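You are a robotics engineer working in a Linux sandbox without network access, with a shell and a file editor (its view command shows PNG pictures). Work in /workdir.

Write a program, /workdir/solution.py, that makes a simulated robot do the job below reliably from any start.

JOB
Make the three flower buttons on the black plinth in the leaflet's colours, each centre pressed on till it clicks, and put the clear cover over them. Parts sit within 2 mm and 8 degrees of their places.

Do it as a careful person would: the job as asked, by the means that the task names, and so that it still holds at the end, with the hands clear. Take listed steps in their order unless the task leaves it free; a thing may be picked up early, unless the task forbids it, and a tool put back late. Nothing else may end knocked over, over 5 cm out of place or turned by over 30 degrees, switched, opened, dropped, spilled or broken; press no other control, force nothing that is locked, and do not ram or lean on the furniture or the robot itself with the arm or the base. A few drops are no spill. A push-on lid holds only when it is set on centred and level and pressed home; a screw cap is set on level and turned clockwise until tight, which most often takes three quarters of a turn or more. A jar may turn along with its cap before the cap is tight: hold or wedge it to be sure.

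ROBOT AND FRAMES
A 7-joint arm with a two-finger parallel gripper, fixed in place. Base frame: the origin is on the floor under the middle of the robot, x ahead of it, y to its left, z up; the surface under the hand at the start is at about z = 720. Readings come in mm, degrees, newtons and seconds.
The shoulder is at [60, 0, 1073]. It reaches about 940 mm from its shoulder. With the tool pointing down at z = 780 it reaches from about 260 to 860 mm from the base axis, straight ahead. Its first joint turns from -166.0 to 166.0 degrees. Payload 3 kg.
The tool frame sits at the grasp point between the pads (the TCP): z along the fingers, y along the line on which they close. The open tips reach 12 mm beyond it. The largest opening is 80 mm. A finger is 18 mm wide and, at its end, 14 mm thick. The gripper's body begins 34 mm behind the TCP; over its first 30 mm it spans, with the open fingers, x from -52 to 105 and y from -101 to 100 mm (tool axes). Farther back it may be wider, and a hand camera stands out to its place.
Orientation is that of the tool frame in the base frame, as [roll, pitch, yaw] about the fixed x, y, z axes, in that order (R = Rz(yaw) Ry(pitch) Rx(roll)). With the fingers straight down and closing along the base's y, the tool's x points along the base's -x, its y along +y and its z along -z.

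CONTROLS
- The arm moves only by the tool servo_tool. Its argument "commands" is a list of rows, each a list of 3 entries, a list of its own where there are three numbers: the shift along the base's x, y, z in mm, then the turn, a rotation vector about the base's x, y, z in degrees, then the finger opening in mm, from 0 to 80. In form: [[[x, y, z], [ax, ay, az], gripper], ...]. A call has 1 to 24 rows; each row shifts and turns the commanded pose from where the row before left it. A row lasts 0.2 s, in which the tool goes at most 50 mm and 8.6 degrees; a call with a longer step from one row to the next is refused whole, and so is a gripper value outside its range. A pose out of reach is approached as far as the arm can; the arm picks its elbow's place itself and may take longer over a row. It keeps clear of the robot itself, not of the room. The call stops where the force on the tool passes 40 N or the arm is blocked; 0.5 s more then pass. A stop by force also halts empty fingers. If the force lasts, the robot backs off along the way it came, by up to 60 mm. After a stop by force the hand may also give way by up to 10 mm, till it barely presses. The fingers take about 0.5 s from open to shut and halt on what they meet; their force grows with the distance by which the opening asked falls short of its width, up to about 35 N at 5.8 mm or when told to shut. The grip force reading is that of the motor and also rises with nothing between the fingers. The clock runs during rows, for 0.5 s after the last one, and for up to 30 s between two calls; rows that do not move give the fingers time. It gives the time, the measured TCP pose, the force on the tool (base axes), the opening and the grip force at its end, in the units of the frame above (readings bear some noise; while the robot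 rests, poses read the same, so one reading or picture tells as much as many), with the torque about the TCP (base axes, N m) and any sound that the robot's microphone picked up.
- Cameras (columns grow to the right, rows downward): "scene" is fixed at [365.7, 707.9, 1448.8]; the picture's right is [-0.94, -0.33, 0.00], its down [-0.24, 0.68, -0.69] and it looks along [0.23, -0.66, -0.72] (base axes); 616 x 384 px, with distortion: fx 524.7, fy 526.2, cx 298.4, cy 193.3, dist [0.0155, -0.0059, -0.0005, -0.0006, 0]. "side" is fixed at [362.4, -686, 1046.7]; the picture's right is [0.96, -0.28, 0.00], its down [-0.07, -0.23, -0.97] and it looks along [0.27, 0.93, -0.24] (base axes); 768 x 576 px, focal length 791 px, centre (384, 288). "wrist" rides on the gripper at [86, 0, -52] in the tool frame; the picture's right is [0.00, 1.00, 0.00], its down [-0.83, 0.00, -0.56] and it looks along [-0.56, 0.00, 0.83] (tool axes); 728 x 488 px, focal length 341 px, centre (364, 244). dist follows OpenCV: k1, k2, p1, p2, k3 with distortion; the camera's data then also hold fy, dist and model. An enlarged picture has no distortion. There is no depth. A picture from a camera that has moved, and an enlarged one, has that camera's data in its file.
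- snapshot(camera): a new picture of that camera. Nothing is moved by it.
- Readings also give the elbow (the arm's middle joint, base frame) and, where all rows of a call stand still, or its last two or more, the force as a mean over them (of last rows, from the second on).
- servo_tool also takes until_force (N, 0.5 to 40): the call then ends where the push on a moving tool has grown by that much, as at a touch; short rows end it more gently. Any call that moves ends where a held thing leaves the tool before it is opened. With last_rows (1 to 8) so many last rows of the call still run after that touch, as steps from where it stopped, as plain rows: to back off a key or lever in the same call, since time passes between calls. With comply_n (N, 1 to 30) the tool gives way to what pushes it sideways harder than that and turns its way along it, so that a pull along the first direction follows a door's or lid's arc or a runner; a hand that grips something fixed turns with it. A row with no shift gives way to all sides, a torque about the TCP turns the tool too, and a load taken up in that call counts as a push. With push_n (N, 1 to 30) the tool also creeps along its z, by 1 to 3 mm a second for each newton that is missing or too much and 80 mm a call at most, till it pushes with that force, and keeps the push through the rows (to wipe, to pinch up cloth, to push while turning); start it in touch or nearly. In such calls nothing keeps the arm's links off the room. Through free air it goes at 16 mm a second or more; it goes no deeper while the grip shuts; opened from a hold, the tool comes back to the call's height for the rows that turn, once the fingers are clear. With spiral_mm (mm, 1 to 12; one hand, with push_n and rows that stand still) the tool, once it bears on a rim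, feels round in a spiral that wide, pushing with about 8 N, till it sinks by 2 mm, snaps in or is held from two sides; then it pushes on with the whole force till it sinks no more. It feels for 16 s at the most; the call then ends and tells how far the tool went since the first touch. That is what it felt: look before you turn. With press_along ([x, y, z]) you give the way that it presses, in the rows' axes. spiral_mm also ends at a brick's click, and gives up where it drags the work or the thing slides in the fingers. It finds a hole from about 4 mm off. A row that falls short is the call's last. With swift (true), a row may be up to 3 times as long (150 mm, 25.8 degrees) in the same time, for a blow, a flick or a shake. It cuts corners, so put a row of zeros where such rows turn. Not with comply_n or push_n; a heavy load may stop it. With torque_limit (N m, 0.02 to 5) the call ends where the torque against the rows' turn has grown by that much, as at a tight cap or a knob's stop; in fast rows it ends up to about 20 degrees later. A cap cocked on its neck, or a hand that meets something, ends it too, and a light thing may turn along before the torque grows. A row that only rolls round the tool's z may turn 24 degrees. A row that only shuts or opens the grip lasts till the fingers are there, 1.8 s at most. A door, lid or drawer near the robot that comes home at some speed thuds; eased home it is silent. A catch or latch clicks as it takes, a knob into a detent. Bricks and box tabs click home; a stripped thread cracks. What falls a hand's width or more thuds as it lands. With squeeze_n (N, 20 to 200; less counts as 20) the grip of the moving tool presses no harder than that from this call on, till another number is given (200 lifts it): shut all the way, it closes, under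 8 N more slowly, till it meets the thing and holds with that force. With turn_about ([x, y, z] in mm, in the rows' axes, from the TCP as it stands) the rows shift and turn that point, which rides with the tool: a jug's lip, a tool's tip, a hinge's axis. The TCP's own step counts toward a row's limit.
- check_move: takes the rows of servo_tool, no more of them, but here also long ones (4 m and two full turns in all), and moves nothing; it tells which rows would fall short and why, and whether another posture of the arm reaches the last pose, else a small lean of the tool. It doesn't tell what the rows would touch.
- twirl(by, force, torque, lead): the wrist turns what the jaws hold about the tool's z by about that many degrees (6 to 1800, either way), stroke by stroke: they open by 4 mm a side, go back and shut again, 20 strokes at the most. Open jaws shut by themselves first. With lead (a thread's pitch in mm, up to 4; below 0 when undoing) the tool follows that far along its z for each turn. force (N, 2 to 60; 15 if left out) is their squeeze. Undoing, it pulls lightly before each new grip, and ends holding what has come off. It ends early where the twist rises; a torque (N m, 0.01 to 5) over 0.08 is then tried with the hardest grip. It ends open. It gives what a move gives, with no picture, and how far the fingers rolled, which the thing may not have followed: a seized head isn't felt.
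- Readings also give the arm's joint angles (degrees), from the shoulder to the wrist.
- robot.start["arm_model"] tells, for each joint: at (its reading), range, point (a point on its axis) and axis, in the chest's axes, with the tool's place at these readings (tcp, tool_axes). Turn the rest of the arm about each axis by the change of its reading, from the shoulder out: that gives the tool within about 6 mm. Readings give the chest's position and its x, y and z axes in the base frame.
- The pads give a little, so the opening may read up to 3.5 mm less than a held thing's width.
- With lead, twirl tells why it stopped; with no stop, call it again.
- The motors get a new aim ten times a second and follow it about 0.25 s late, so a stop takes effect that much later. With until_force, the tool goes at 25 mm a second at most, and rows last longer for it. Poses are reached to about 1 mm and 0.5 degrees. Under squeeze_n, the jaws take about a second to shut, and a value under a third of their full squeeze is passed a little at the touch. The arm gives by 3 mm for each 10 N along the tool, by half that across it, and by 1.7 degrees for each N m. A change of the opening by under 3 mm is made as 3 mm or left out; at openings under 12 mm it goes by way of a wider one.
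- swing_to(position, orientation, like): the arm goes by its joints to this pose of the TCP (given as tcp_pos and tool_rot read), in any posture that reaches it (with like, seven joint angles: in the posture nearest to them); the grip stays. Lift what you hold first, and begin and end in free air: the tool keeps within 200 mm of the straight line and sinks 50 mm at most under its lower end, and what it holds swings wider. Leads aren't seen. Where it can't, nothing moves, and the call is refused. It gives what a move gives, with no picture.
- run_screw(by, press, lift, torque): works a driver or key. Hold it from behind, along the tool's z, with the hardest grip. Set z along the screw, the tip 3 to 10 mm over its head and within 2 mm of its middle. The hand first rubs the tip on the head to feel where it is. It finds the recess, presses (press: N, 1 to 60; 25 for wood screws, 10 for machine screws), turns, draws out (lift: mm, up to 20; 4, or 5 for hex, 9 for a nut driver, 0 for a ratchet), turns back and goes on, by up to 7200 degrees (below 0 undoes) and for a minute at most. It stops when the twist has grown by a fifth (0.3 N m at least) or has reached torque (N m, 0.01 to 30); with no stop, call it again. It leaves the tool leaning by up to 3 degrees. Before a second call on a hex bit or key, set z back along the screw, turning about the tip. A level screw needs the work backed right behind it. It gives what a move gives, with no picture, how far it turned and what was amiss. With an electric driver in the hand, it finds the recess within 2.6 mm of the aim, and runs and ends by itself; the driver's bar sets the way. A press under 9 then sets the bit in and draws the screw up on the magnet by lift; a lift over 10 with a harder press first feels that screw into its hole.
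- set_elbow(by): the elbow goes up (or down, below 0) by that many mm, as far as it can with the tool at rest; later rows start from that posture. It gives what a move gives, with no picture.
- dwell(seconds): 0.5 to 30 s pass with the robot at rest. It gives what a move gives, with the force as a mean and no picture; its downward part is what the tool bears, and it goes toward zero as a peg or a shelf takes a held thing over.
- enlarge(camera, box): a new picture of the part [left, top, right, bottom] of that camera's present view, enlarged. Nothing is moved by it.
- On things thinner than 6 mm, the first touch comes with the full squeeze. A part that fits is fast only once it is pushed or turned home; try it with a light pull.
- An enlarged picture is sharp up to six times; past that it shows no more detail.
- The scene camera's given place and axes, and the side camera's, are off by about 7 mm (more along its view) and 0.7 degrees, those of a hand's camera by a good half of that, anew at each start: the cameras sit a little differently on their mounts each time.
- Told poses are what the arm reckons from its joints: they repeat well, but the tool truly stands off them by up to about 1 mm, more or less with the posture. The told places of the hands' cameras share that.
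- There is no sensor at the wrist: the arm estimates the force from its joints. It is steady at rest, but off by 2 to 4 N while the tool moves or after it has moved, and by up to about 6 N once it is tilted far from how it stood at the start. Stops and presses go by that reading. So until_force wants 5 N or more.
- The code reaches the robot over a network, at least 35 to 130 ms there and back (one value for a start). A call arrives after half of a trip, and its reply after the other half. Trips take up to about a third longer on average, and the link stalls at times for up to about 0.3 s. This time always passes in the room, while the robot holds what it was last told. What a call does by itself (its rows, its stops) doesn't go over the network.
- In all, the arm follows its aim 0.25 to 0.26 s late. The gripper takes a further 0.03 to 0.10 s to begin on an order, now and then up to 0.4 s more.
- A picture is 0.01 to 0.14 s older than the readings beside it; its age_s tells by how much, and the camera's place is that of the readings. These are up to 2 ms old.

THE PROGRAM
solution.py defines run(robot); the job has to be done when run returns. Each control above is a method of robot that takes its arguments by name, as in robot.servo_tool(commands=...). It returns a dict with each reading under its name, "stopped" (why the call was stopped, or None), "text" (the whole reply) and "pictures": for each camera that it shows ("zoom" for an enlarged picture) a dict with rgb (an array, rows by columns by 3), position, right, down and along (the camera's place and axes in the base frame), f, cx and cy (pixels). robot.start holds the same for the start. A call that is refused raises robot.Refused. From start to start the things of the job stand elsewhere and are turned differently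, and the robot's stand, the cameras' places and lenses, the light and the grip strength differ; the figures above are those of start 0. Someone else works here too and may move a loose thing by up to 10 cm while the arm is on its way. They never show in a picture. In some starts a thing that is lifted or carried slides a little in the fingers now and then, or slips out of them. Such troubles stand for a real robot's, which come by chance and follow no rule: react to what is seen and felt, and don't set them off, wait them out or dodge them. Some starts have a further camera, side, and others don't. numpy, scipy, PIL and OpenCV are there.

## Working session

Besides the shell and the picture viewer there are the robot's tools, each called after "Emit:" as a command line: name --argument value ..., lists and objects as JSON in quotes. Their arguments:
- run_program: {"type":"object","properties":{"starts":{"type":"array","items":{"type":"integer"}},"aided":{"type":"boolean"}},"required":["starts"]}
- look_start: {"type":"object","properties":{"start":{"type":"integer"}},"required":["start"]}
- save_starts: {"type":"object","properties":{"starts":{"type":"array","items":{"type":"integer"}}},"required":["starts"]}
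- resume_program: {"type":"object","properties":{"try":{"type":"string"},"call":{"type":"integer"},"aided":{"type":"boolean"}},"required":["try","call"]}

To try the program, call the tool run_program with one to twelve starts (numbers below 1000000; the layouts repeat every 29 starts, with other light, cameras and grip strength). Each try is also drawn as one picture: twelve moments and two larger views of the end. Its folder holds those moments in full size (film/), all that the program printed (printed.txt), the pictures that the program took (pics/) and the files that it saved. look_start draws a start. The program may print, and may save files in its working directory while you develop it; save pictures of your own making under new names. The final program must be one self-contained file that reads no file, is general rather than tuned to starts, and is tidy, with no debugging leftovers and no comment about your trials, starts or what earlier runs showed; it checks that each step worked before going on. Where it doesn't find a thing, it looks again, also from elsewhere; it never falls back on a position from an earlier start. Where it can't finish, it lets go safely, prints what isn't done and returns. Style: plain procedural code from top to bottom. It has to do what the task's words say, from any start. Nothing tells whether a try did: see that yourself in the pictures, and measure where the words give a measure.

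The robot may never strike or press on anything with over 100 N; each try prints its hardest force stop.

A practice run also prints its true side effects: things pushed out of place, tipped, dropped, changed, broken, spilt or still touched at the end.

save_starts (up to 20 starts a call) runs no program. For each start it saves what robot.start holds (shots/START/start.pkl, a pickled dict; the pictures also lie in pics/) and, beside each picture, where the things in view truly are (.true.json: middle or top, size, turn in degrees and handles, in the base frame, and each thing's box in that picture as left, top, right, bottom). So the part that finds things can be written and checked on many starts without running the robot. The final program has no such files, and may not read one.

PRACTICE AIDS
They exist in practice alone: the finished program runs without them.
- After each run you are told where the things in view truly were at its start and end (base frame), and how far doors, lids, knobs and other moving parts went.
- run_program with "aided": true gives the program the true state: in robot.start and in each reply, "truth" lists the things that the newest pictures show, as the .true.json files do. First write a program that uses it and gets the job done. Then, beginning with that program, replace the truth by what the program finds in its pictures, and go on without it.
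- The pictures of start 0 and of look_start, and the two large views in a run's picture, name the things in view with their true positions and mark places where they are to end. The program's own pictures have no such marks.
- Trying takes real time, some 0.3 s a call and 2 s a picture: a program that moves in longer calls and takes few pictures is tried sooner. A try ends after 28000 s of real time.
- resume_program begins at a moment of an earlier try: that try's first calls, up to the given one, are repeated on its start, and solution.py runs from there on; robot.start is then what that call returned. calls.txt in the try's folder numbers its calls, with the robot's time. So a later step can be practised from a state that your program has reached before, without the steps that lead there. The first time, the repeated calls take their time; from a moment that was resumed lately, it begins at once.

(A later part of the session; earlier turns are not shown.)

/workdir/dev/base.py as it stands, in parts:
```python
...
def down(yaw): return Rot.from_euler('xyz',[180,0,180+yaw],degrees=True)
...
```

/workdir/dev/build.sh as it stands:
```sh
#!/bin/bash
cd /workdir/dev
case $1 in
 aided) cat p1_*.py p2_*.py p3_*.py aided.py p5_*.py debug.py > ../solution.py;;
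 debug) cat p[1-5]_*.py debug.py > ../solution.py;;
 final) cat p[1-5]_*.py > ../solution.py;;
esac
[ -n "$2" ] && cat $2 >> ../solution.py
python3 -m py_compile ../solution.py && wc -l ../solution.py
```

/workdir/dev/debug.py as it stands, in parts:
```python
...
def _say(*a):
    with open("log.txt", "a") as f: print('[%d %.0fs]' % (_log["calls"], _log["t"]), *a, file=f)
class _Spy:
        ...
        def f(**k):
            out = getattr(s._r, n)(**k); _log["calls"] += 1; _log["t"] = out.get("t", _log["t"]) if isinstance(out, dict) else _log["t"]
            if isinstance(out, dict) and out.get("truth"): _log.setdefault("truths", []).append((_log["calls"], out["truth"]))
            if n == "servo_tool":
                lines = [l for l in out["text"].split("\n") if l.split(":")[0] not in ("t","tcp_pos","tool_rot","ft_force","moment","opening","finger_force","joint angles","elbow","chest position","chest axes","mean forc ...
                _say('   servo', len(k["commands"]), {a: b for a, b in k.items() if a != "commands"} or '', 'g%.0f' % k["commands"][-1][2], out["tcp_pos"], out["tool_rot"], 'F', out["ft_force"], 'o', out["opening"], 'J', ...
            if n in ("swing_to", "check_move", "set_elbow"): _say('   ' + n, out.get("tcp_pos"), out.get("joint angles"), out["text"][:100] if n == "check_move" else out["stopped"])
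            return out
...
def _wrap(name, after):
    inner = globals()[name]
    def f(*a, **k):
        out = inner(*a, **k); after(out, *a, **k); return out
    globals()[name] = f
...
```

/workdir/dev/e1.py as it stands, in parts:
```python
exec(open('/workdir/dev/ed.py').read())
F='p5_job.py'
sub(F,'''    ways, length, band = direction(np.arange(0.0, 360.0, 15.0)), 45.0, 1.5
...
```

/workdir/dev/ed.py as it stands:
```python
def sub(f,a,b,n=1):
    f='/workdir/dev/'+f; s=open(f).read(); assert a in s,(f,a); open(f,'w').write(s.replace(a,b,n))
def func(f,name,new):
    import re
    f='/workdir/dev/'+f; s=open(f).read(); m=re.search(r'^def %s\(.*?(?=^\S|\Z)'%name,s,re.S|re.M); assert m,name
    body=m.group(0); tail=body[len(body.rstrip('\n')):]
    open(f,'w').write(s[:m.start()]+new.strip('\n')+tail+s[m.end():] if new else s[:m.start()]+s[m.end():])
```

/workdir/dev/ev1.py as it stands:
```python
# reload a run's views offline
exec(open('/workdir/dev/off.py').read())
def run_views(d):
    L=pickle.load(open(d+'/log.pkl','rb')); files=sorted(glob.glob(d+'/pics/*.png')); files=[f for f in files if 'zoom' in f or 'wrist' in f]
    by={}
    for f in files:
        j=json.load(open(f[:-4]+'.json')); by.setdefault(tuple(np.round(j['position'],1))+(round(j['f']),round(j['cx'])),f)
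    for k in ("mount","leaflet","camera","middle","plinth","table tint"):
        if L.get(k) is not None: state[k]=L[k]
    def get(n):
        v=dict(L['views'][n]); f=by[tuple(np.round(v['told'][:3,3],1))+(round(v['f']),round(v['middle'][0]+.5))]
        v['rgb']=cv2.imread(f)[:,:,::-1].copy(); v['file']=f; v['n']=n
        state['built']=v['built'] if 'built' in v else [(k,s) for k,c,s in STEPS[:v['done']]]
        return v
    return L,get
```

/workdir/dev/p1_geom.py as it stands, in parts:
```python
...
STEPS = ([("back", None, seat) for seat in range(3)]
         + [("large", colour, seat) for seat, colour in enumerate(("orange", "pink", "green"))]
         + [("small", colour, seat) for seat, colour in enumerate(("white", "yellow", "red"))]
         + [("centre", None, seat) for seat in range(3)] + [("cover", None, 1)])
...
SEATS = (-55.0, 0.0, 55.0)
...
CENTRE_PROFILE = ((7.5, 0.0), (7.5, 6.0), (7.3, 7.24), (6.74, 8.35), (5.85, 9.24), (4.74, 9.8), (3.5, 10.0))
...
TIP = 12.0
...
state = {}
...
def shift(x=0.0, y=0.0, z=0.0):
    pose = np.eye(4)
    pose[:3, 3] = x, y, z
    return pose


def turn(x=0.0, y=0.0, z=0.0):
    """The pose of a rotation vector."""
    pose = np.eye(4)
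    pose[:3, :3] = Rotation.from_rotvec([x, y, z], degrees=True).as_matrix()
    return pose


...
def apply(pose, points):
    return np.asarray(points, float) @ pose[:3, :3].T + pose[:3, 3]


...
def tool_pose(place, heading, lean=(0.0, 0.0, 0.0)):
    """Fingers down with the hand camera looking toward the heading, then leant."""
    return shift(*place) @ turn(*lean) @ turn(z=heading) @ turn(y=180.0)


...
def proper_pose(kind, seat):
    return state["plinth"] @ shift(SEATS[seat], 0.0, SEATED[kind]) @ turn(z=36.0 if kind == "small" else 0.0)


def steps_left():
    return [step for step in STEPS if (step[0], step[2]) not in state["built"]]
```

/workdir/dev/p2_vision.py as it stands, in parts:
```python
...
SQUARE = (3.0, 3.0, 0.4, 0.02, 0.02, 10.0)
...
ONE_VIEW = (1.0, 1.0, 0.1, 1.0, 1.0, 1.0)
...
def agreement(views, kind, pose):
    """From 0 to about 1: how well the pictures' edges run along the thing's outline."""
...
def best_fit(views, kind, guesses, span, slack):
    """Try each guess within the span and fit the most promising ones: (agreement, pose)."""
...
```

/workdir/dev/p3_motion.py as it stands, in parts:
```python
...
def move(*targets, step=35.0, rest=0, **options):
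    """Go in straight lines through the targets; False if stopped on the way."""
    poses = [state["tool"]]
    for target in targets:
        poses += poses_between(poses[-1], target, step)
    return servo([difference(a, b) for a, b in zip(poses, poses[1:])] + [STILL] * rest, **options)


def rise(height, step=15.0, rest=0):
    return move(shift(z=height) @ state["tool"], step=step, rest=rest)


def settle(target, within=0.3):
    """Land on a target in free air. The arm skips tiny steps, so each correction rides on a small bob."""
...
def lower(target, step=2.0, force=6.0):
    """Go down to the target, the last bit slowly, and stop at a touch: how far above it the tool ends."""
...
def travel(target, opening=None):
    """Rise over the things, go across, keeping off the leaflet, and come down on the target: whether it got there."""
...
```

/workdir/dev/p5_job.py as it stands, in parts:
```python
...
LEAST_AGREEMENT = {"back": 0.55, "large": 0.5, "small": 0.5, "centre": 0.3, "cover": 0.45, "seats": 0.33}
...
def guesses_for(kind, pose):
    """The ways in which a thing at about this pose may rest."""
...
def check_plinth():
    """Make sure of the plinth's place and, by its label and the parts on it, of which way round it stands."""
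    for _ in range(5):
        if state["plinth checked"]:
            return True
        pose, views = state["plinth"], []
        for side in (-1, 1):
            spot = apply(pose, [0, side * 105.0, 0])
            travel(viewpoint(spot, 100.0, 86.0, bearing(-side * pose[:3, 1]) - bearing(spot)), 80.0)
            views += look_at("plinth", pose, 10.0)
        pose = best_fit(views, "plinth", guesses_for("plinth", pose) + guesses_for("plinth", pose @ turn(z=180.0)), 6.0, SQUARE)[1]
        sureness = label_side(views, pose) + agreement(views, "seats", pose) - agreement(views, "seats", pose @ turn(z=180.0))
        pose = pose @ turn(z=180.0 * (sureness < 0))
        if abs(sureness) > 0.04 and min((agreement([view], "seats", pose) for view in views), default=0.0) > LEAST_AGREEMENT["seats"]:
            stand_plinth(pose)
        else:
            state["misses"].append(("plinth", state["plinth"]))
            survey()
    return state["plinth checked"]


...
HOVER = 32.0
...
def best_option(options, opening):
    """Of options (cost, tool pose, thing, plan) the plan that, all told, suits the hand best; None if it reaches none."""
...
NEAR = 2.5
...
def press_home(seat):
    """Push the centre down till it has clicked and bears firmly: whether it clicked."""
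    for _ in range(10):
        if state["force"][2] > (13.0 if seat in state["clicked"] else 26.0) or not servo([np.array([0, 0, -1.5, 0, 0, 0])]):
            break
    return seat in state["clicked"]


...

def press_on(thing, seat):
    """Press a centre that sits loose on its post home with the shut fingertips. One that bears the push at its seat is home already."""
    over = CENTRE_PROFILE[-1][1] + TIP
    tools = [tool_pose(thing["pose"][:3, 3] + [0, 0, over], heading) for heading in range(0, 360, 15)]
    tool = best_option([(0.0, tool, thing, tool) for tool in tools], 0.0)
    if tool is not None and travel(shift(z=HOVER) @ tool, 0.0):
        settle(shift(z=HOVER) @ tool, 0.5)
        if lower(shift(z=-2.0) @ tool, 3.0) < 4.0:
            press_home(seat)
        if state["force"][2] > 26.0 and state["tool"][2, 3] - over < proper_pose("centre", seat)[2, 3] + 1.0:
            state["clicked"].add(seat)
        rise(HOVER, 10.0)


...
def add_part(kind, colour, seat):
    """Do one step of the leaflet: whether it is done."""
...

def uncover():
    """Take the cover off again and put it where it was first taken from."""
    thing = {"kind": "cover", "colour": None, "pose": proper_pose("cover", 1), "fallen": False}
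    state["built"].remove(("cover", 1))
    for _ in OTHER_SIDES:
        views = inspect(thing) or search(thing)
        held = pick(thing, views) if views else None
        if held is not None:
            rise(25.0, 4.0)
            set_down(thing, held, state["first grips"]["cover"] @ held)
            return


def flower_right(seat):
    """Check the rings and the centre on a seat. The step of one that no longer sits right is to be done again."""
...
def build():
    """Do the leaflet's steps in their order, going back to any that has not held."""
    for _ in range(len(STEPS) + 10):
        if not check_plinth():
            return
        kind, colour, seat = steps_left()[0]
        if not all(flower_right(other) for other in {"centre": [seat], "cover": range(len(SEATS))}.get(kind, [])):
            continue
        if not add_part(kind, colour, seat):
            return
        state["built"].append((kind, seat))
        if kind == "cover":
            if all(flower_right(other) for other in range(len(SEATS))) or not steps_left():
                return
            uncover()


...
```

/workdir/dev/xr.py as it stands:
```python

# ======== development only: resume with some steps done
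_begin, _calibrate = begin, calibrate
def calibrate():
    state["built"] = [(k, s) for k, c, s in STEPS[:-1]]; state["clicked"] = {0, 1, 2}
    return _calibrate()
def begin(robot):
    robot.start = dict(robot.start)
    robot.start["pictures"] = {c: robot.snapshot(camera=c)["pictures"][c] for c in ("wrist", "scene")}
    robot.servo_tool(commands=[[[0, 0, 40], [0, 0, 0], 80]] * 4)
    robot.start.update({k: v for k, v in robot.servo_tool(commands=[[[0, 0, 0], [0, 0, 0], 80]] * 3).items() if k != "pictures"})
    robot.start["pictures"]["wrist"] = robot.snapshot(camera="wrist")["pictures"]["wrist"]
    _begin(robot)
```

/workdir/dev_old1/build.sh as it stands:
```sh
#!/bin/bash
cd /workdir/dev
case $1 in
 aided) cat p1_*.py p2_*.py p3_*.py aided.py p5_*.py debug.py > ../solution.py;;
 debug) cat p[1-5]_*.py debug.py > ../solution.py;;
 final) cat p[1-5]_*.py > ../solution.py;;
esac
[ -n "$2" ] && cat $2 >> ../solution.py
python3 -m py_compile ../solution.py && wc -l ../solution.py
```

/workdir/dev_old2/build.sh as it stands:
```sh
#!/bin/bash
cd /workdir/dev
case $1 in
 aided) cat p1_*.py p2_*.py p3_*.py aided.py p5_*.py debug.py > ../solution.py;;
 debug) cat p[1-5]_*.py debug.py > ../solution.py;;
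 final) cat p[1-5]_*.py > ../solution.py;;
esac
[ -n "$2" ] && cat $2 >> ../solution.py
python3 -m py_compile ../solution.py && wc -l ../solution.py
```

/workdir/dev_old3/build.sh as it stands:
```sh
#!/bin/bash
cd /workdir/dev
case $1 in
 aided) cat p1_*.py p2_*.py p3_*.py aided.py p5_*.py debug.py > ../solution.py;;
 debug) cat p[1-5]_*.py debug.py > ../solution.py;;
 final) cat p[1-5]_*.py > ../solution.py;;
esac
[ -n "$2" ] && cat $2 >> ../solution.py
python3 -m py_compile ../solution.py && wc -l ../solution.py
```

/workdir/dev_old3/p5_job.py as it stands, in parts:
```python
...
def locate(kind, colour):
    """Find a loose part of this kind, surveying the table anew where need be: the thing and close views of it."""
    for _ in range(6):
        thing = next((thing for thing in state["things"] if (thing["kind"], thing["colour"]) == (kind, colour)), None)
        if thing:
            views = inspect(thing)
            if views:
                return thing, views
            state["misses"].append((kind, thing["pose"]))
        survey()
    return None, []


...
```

View /workdir/dev/t.png

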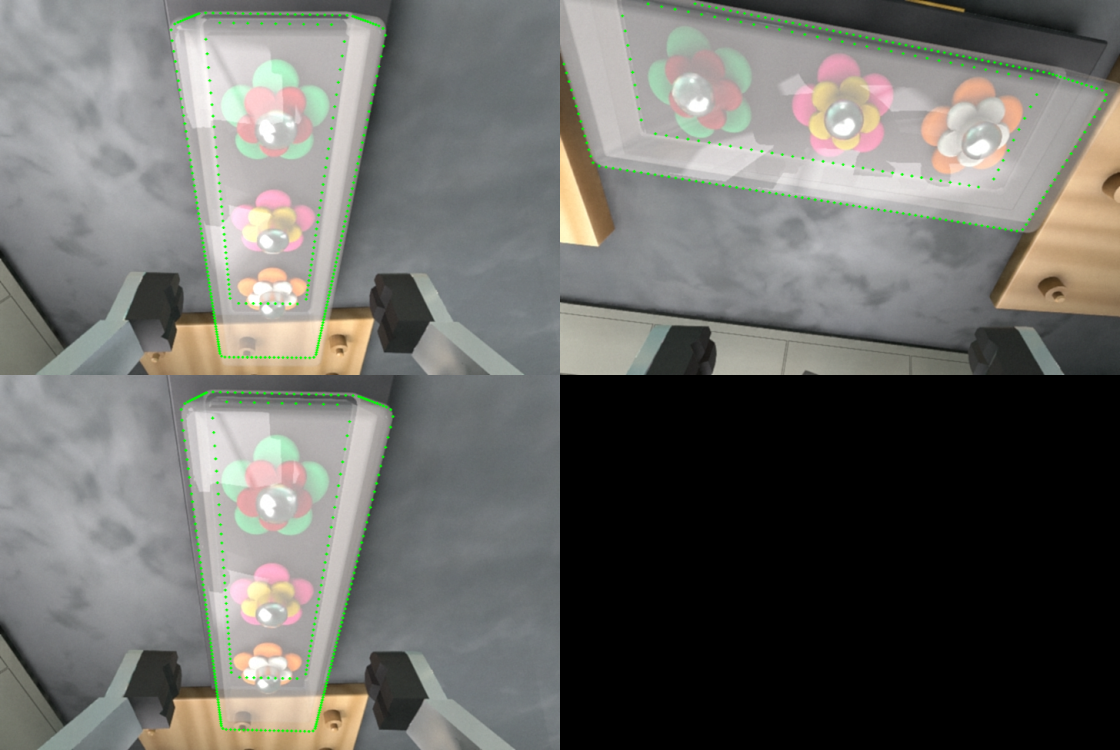

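```bash
cd /workdir/dev && cat > q19.py <<'E'
exec(open('/workdir/dev/ev1.py').read())
out=[]
for d in sorted(glob.glob('/workdir/runs/0[3-6]*')):
    if int(os.path.basename(d)[:3]) not in (38,44,45,49,56,61): continue
    L,get=run_views(d); fs=[x for x in L['fits'] if x[0]=='sits_right' and x[1]=='cover']
    if not fs: continue
    ns=sorted(L['views']); n0=fs[-1][4][-1]; later=[n for n in ns if n>n0]
    vs=[get(n0)]+[get(n) for n in later[0::3][:3]]; state['built']=[(k,s) for k,c,s in STEPS[:-1]]; G=proper_pose('cover',1)
    Hs=(G,G@shift(4,0,3)@turn(y=2),G@shift(-4,0,3)@turn(y=-2),G@shift(0,4,3)@turn(x=-6.4),G@shift(0,-4,3)@turn(x=6.4))
    m=[]
    for sel in ([vs[0]],vs[2:3],[vs[0]]+vs[2:3]):
        s=[best_fit(sel,'cover',[H],2.0,(1,1,0.3,0.3,0.3,1))[0] for H in Hs]; m.append(s[0]-max(s[1:]))
    out.append(m+[state['plinth'][2,3]-747])
out=np.array(out); print(len(out)); print(np.sort(out,0)[:8].T); print(np.median(out,0), out.max(0))
E
python3 q19.py; cat > q20.py <<'E'
exec(open('/workdir/dev/ev1.py').read())
out=[]
for d in sorted(glob.glob('/workdir/runs/0[3-6]*')):
    if int(os.path.basename(d)[:3]) not in (38,44,45,49,56,61): continue
    L,get=run_views(d); ns=sorted(L['views']); f=[x for x in L['fits'] if x[0]=='check_plinth'][:1]
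    if not f: continue
    vs=[get(n) for n in f[0][4]]; p=f[0][3]; state['turns']={}
    r=[min(agreement([v],'seats',p) for v in vs),min(best_fit([v],'seats',[p],1.5,ONE_VIEW)[0] for v in vs)]
    bad=[best_fit(vs,'plinth',[p@shift(*s)],6.0,SQUARE) for s in ((55,0,0),(-55,0,0),(20,15,0),(0,-30,0))]
    r+=[agreement(vs,'plinth',p)-max(b[0] for b in bad[:2]),max(min(best_fit([v],'seats',[b[1]],1.5,ONE_VIEW)[0] for v in vs) for b in bad[2:])]
    out.append(r)
out=np.array(out); print(len(out)); print(np.sort(out,0)[:8].T); print(np.median(out,0), out.max(0))
E
python3 q20.py
```

```text
48
[[-0.03  0.    0.03  0.06  0.07  0.07  0.08  0.08]
 [-0.09 -0.03  0.02  0.03  0.04  0.04  0.07  0.09]
 [-0.01  0.    0.04  0.06  0.06  0.07  0.07  0.07]
 [-1.91 -0.68 -0.59 -0.57 -0.57 -0.02  0.1   0.1 ]]
[0.2  0.19 0.2  0.45] [0.35 0.32 0.33 1.67]
50
[[ 0.26  0.54  0.55  0.6   0.68  0.68  0.71  0.72]
 [ 0.75  0.76  0.79  0.8   0.8   0.81  0.82  0.82]
 [-0.28 -0.    0.03  0.07  0.09  0.09  0.1   0.12]
 [ 0.06  0.07  0.07  0.08  0.08  0.08  0.08  0.08]]
[0.82 0.89 0.21 0.18] [0.96 0.98 0.31 0.26]
```

```bash
cd /workdir/dev && sed -i 's/^    out.append(r)/    out.append(r)\n    if r[2]<0.06: print(os.path.basename(d),np.round(r,2),show(p),"final",show(L["plinth"]),["%.2f %s"%(b[0],b[1][:2,3]) for b in bad[:2]])/' q20.py && python3 q20.py | head -4 | cut -c1-260
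python3 - <<'E'
exec(open('/workdir/dev/ed.py').read())
sub('p5_job.py','''def press_on(thing, seat):
    """Press a centre that sits loose on its post home with the shut fingertips. One that bears the push at its seat is home already."""
    over = CENTRE_PROFILE[-1][1] + TIP
    tools = [tool_pose(thing["pose"][:3, 3] + [0, 0, over], heading) for heading in range(0, 360, 15)]
    tool = best_option([(0.0, tool, thing, tool) for tool in tools], 0.0)
    if tool is not None and travel(shift(z=HOVER) @ tool, 0.0):
        settle(shift(z=HOVER) @ tool, 0.5)
        if lower(shift(z=-2.0) @ tool, 3.0) < 4.0:
            press_home(seat)
        if state["force"][2] > 26.0 and state["tool"][2, 3] - over < proper_pose("centre", seat)[2, 3] + 1.0:
            state["clicked"].add(seat)
        rise(HOVER, 10.0)
''','''def touch(thing, spot, within):
    """Bring the shut fingertips down on a spot on the thing's top: how far over it they are stopped; infinite if they can't get there."""
    tools = [tool_pose(apply(thing["pose"], spot) + [0, 0, TIP], heading) for heading in range(0, 360, 15)]
    tool = best_option([(0.0, tool, thing, tool) for tool in tools], 0.0)
    if tool is None or not travel(shift(z=HOVER) @ tool, 0.0):
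        return np.inf
    settle(shift(z=HOVER) @ tool, within)
    return lower(shift(z=-3.0) @ tool) - 3.0


def press_on(thing, seat):
    """Press a centre that sits loose on its post home with the shut fingertips. One that bears the push at its seat is home already."""
    top = CENTRE_PROFILE[-1][1]
    if touch(thing, [0, 0, top], 0.5) < 2.0:
        press_home(seat)
        if state["force"][2] > 26.0 and state["tool"][2, 3] - TIP - top < proper_pose("centre", seat)[2, 3] + 1.0:
            state["clicked"].add(seat)
    rise(HOVER, 10.0)
''')
sub('p5_job.py','''def uncover():
''','''def cover_down():
    """Feel whether the cover is level and down. If an edge rests on the plinth's step, slide the cover that way till it drops."""
    thing = {"kind": "cover", "pose": proper_pose("cover", 1), "fallen": False}
    for _ in range(4):
        heights = []
        for spot in ([-55.0, 0, 0], [55.0, -14.0, 0], [55.0, 14.0, 0]):
            heights.append(touch(thing, spot, 2.0))
            rise(HOVER)
        if max(heights) > 10.0:
            return False
        slopes = np.array([np.mean(heights[1:]) - heights[0], heights[2] - heights[1], 0.0])
        uphill = np.sign(slopes) * (abs(slopes) > 1.6)
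        if not uphill.any():
            return np.mean(heights) < 3.5
        if touch(thing, [0, 0, 0], 2.0) < 10.0:
            move(shift(*4.0 * thing["pose"][:3, :3] @ uphill) @ state["tool"], step=1.0, push_n=6.0, press_along=[0.0, 0.0, -1.0])
        rise(HOVER)
    return False


def uncover():
''')
sub('p5_job.py','''            if all(flower_right(other) for other in range(len(SEATS))) or not steps_left():
''','''            if cover_down() and (all(flower_right(other) for other in range(len(SEATS))) or not steps_left()):
''')
sub('p5_job.py','''        pose = best_fit(views, "plinth", guesses_for("plinth", pose) + guesses_for("plinth", pose @ turn(z=180.0)), 6.0, SQUARE)[1]
''','''        pose = best_fit(views, "plinth", guesses_for("plinth", pose) + guesses_for("plinth", pose @ turn(z=180.0)), 6.0, SQUARE)[1]
''')
sub('p5_job.py','''        if abs(sureness) > 0.04 and min((agreement([view], "seats", pose) for view in views), default=0.0) > LEAST_AGREEMENT["seats"]:
''','''        scores = [best_fit([view], "seats", [pose], 1.5, ONE_VIEW)[0] for view in views]
        if abs(sureness) > 0.04 and min(scores, default=0.0) > LEAST_AGREEMENT["seats"]:
''')
E
sed -n '/^def best_fit/,/^def /p' p2_vision.py
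```

```text
038_start79 [0.95 0.95 0.03 0.08] [585.69 225.08 747.26] yaw 172.7 tilt 0.0 final [585.55 224.86 747.26] yaw 172.3 tilt 0.0 ['0.69 [531.11 231.98]', '0.46 [640.19 218.2 ]']
045_start88 [ 0.54  0.89 -0.    0.08] [588.49 104.18 746.38] yaw 119.8 tilt 0.0 final [588.64 103.6  747.1 ] yaw 119.8 tilt 0.0 ['0.47 [560.8  152.76]', '0.62 [615.69  57.56]']
061_start117 [ 0.26  0.98 -0.28  0.19] [586.31 101.67 746.46] yaw 119.7 tilt 0.0 final [587.62 105.16 747.86] yaw 119.8 tilt 0.0 ['0.59 [560.48 152.16]', '0.51 [615.34  56.65]']
50
def best_fit(views, kind, guesses, span, slack):
    """Try each guess within the span and fit the most promising ones: (agreement, pose)."""
    step = {"centre": 0.25, "bare centre": 0.25, "back": 0.4, "post": 0.2, "fingers": 1.0}.get(kind, 0.5)
    reaches = (min(3.0 * step, 1.5), min(1.6 * step, 0.8), 0.5, 0.4)
    ranked = sorted((best_shift(views, kind, guess, span, step) for guess in guesses), key=lambda pair: -pair[0])
    poses = [fit(views, kind, pose, slack, reaches) for _, pose in ranked[:3]]
    return max(((agreement(views, kind, pose), pose) for pose in poses), key=lambda pair: pair[0])


# ---------------------------------------------------------------- how the hand camera sits on its mount

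def matched_rays(views):
```

```bash
cd /workdir/dev && python3 - <<'E'
s=open('xr.py').read()
s+='''
_see_seat, _touch = see_seat, touch
_off = {"v": (0, 0)}
def see_seat(kind, seat):
    g = _see_seat(kind, seat)
    return None if g is None else g @ shift(*_off["v"], 0)
def touch(thing, spot, within):
    h = _touch(thing, spot, within); _off.setdefault("h", []).append(round(float(h), 1)); return h
def _true():
    t = {x["name"]: x for x in state["robot"].snapshot(camera="scene")["truth"]}
    c, p = t["clear cover"], t["sample plinth"]
    return np.round((np.array(c["centre"]) - p["centre"]) @ turn(z=p["yaw"])[:3, :3], 1), c.get("tilt"), p["centre"][:2]
def build():
    global NEAR
    check_plinth(); NEAR = 9.0
    globals()["sits_right"] = lambda *a: True
    for v in ((0, 0), (4, 0), (-4, 0), (0, 3.5), (0, -3.5), (4, 3.5), (-8, 0)):
        _off.update(v=v, h=[])
        add_part("cover", None, 1); state["built"].append(("cover", 1))
        before = _true(); ok = cover_down()
        print(v, before, ok, _off["h"], _true())
        uncover()
'''
open('xp.py','w').write(s)
E
./build.sh debug xp.py
```

```text
2044 ../solution.py
```

Emit:
resume_program --try "045_start84" --call 332 --aided true

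```text
start 84: the program ran to its end; ended at 2061 s after 675 calls; force stops 0; side effects: none; picture: runs/062_start84/film.png
truly, at the start (base frame, mm): sample plinth middle [664.0, 45.0, 733.0], turned 6.0 degrees; button back middle [791.0, 144.0, 730.0], turned -88.0 degrees; large orange petal ring middle [696.0, 367.0, 742.0], turned -103.0 degrees; small white petal ring middle [755.0, 283.0, 742.0], turned -72.0 degrees; button back middle [746.0, -90.0, 730.0], turned 50.0 degrees; large pink petal ring middle [770.0, 351.0, 742.0], turned -86.0 degrees; small yellow petal ring middle [609.0, 316.0, 742.0], turned -55.0 degrees; button back middle [918.0, -27.0, 730.0], turned -1.0 degrees; large green petal ring middle [624.0, 384.0, 742.0], turned -69.0 degrees; small red petal ring middle [682.0, 300.0, 742.0], turned -38.0 degrees; clear cover middle [862.0, 178.0, 737.0], turned -97.0 degrees; button centre middle [853.0, 6.0, 725.0], turned 129.0 degrees; button centre middle [623.0, -74.0, 725.0], turned -28.0 degrees; button centre middle [739.0, 182.0, 725.0], turned 49.0 degrees; peg board middle [689.0, 335.0, 733.0], turned -103.0 degrees
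truly, at the end (base frame, mm): sample plinth middle [664.0, 46.0, 733.0], turned 6.0 degrees; large orange petal ring middle [609.0, 40.0, 751.0], turned -137.0 degrees; small white petal ring middle [610.0, 40.0, 754.0], turned -101.0 degrees; large pink petal ring middle [664.0, 45.0, 751.0], turned -65.0 degrees; small yellow petal ring middle [664.0, 45.0, 754.0], turned -101.0 degrees; large green petal ring middle [719.0, 50.0, 751.0], turned -66.0 degrees; small red petal ring middle [720.0, 51.0, 754.0], turned -30.0 degrees; clear cover middle [836.0, 180.0, 737.0], turned -96.0 degrees; button centre middle [719.0, 52.0, 761.0], turned 87.0 degrees; button centre middle [664.0, 46.0, 761.0], turned -18.0 degrees; button centre middle [610.0, 41.0, 761.0], turned 36.0 degrees; peg board middle [689.0, 335.0, 733.0], turned -103.0 degrees; parts rail middle [765.0, -45.0, 729.0], turned 0.0 degrees; green sieve middle [680.0, -207.0, 734.0], turned -81.0 degrees
(0, 0) (array([ 1. , -0.1, 24. ]), 0, [664.0, 45.0]) True [-0.5, -0.2, -0.1] (array([ 1. , -0.1, 24. ]), 0, [664.0, 45.0])
(4, 0) (array([ 5.1,  0.5, 28. ]), 2, [664.0, 45.0]) False [5.9, 1.5, 1.6, 3.8, 5.7, 1.4, 1.4, 3.5, -0.5, 22.3, -0.4] (array([ 1. , -0.1, 24. ]), 0, [664.0, 45.0])
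(-4, 0) (array([-1. ,  0.1, 24. ]), 0, [664.0, 45.0]) True [-0.5, -0.2, -0.4] (array([ 0.,  0., 24.]), 0, [664.0, 45.0])
(0, 3.5) (array([ 1.5,  4.9, 27. ]), 7, [664.0, 45.0]) True [5.1, 6.5, 3.9, 5.3, -0.6, -0.0, -0.3] (array([ 1. , -0.1, 24. ]), 0, [664.0, 45.0])
(0, -3.5) (array([ 1. , -0.1, 24. ]), 0, [664.0, 45.0]) True [-0.4, -0.3, -0.3] (array([ 1. , -0.1, 24. ]), 0, [664.0, 45.0])
(4, 3.5) (array([ 5.1,  0.5, 28. ]), 2, [664.0, 45.0]) True [5.8, 1.4, 1.1, 3.7, 5.8, 1.4, 1.5, 3.4, 5.8, 1.3, 1.3, 3.2, -0.4, -0.6, -0.2] (array([ 1.1,  0.9, 24. ]), 0, [664.0, 45.0])
(-8, 0) (array([ 1.1,  0.9, 24. ]), 0, [664.0, 46.0]) True [-0.3, -0.4, -0.5] (array([ 1.1,  0.9, 24. ]), 0, [664.0, 46.0])
Not done: the cover
```

```bash
cd /workdir/dev && python3 - <<'E'
exec(open('/workdir/dev/ed.py').read())
sub('p5_job.py','''    return lower(shift(z=-3.0) @ tool) - 3.0
''','''    # The force reading is unsteady in motion and may end the way down in free air.
    for _ in range(3):
        over = lower(shift(z=-3.0) @ tool) - 3.0
        if over < 9.0:
            break
    return over
''')
sub('p5_job.py','''    for _ in range(4):
        heights = []
''','''    for _ in range(6):
        heights = []
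''')
sub('p5_job.py','''move(shift(*4.0 * thing["pose"][:3, :3] @ uphill) @ state["tool"], step=1.0,''','''move(shift(*5.0 * thing["pose"][:3, :3] @ uphill) @ state["tool"], step=2.5,''')
s=open('xp.py').read().replace('((0, 0), (4, 0), (-4, 0), (0, 3.5), (0, -3.5), (4, 3.5), (-8, 0))','((4, 0), (-6, 0), (0, -5), (3, 5), (8, 0))')
open('xp.py','w').write(s)
E
./build.sh debug xp.py
```

```text
2049 ../solution.py
```

Emit:
resume_program --try "045_start82" --call 305 --aided true

```text
start 82: the program ran to its end; ended at 1774 s after 554 calls; force stops 0; side effects: none; picture: runs/063_start82/film.png
truly, at the start (base frame, mm): sample plinth middle [704.0, 219.0, 733.0], turned -92.0 degrees; button back middle [807.0, 0.0, 730.0], turned -144.0 degrees; large orange petal ring middle [650.0, 463.0, 742.0], turned -87.0 degrees; small white petal ring middle [728.0, 397.0, 742.0], turned -56.0 degrees; button back middle [618.0, 210.0, 730.0], turned -19.0 degrees; large pink petal ring middle [725.0, 467.0, 742.0], turned -70.0 degrees; small yellow petal ring middle [579.0, 390.0, 742.0], turned -39.0 degrees; button back middle [552.0, 66.0, 730.0], turned 136.0 degrees; large green petal ring middle [575.0, 459.0, 742.0], turned -53.0 degrees; small red petal ring middle [654.0, 394.0, 742.0], turned -22.0 degrees; clear cover middle [825.0, 284.0, 737.0], turned -96.0 degrees; button centre middle [627.0, 306.0, 725.0], turned 174.0 degrees; button centre middle [785.0, 148.0, 725.0], turned 179.0 degrees; button centre middle [546.0, 23.0, 725.0], turned 148.0 degrees; peg board middle [651.0, 430.0, 733.0], turned -87.0 degrees
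truly, at the end (base frame, mm): sample plinth middle [704.0, 219.0, 733.0], turned -92.0 degrees; button back middle [702.0, 164.0, 751.0], turned -121.0 degrees; large orange petal ring middle [707.0, 273.0, 751.0], turned -82.0 degrees; small white petal ring middle [708.0, 274.0, 754.0], turned 26.0 degrees; button back middle [705.0, 219.0, 751.0], turned -15.0 degrees; large pink petal ring middle [706.0, 219.0, 751.0], turned -12.0 degrees; small yellow petal ring middle [705.0, 219.0, 754.0], turned 22.0 degrees; button back middle [707.0, 274.0, 751.0], turned 157.0 degrees; large green petal ring middle [704.0, 164.0, 751.0], turned -10.0 degrees; small red petal ring middle [704.0, 164.0, 754.0], turned 26.0 degrees; clear cover middle [801.0, 286.0, 737.0], turned -97.0 degrees; button centre middle [707.0, 274.0, 761.0], turned 167.0 degrees; button centre middle [702.0, 164.0, 761.0], turned -171.0 degrees; button centre middle [705.0, 219.0, 761.0], turned 137.0 degrees; parts rail middle [715.0, 55.0, 729.0], turned 0.0 degrees; peg board middle [648.0, 431.0, 733.0], turned -88.0 degrees
(4, 0) (array([ 5. ,  1.2, 28. ]), 2, [704.0, 219.0]) True [5.1, 0.9, 0.7, 2.9, -1.3, -1.2, -1.0] (array([ 1.,  1., 24.]), 0, [704.0, 219.0])
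(-6, 0) (array([-6. ,  0.8, 28. ]), 2, [704.0, 219.0]) True [0.4, 5.1, 4.8, 3.0, 0.3, 4.6, 4.9, 2.8, -1.4, -1.4, -1.4] (array([-1.,  1., 24.]), 0, [704.0, 219.0])
(0, -5) (array([ 0., -1., 24.]), 0, [704.0, 219.0]) True [-1.3, -1.5, -1.7] (array([ 0., -1., 24.]), 0, [704.0, 219.0])
(3, 5) (array([ 0.8,  5. , 27. ]), 7, [704.0, 219.0]) True [4.3, 5.1, 2.3, 4.1, 4.0, 5.3, 1.9, 3.9, 4.0, 5.0, 1.9, 4.0, -1.5, -1.5, -1.5] (array([ 1.,  0., 24.]), 0, [704.0, 219.0])
(8, 0) (array([ 9. ,  0.3, 28. ]), 2, [704.0, 219.0]) True [4.9, 0.7, 0.6, 2.9, 4.8, 0.5, 0.3, 2.6, -1.4, -1.4, -1.7] (array([ 1.,  0., 24.]), 0, [704.0, 219.0])
Not done: the cover
```

```bash
cd /workdir/dev && cat >> debug.py <<'E'
_wrap("touch", lambda out, *a: _say('touch %.1f' % out))
_wrap("cover_down", lambda out, *a: _say('NOTE DOWN', out))
E
tail -12 debug.py | cut -c1-120; ./build.sh debug; mkdir -p bak63; cp p*.py bak63/
```

```text
_wrap("place", lambda out, t, h, s: _say('PLACE', t["kind"], t.get("colour"), s, out))
_run = run
def run(robot):
    import pickle
    try:
        spy = _Spy(robot); _run(spy)
        if robot.start.get("truth"): _log["end"] = spy.snapshot(camera="scene").get("truth", []) + spy.snapshot(camera="
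    finally:
        _say('END done', len(state.get("built", [])), 'cpu %.0f' % _time.process_time())
        pickle.dump({"views": _log.get("views"), "truths": _log.get("truths"), "fits": _log.get("fits"), "end": _log.get
_wrap("touch", lambda out, *a: _say('touch %.1f' % out))
_wrap("cover_down", lambda out, *a: _say('NOTE DOWN', out))
2016 ../solution.py
```

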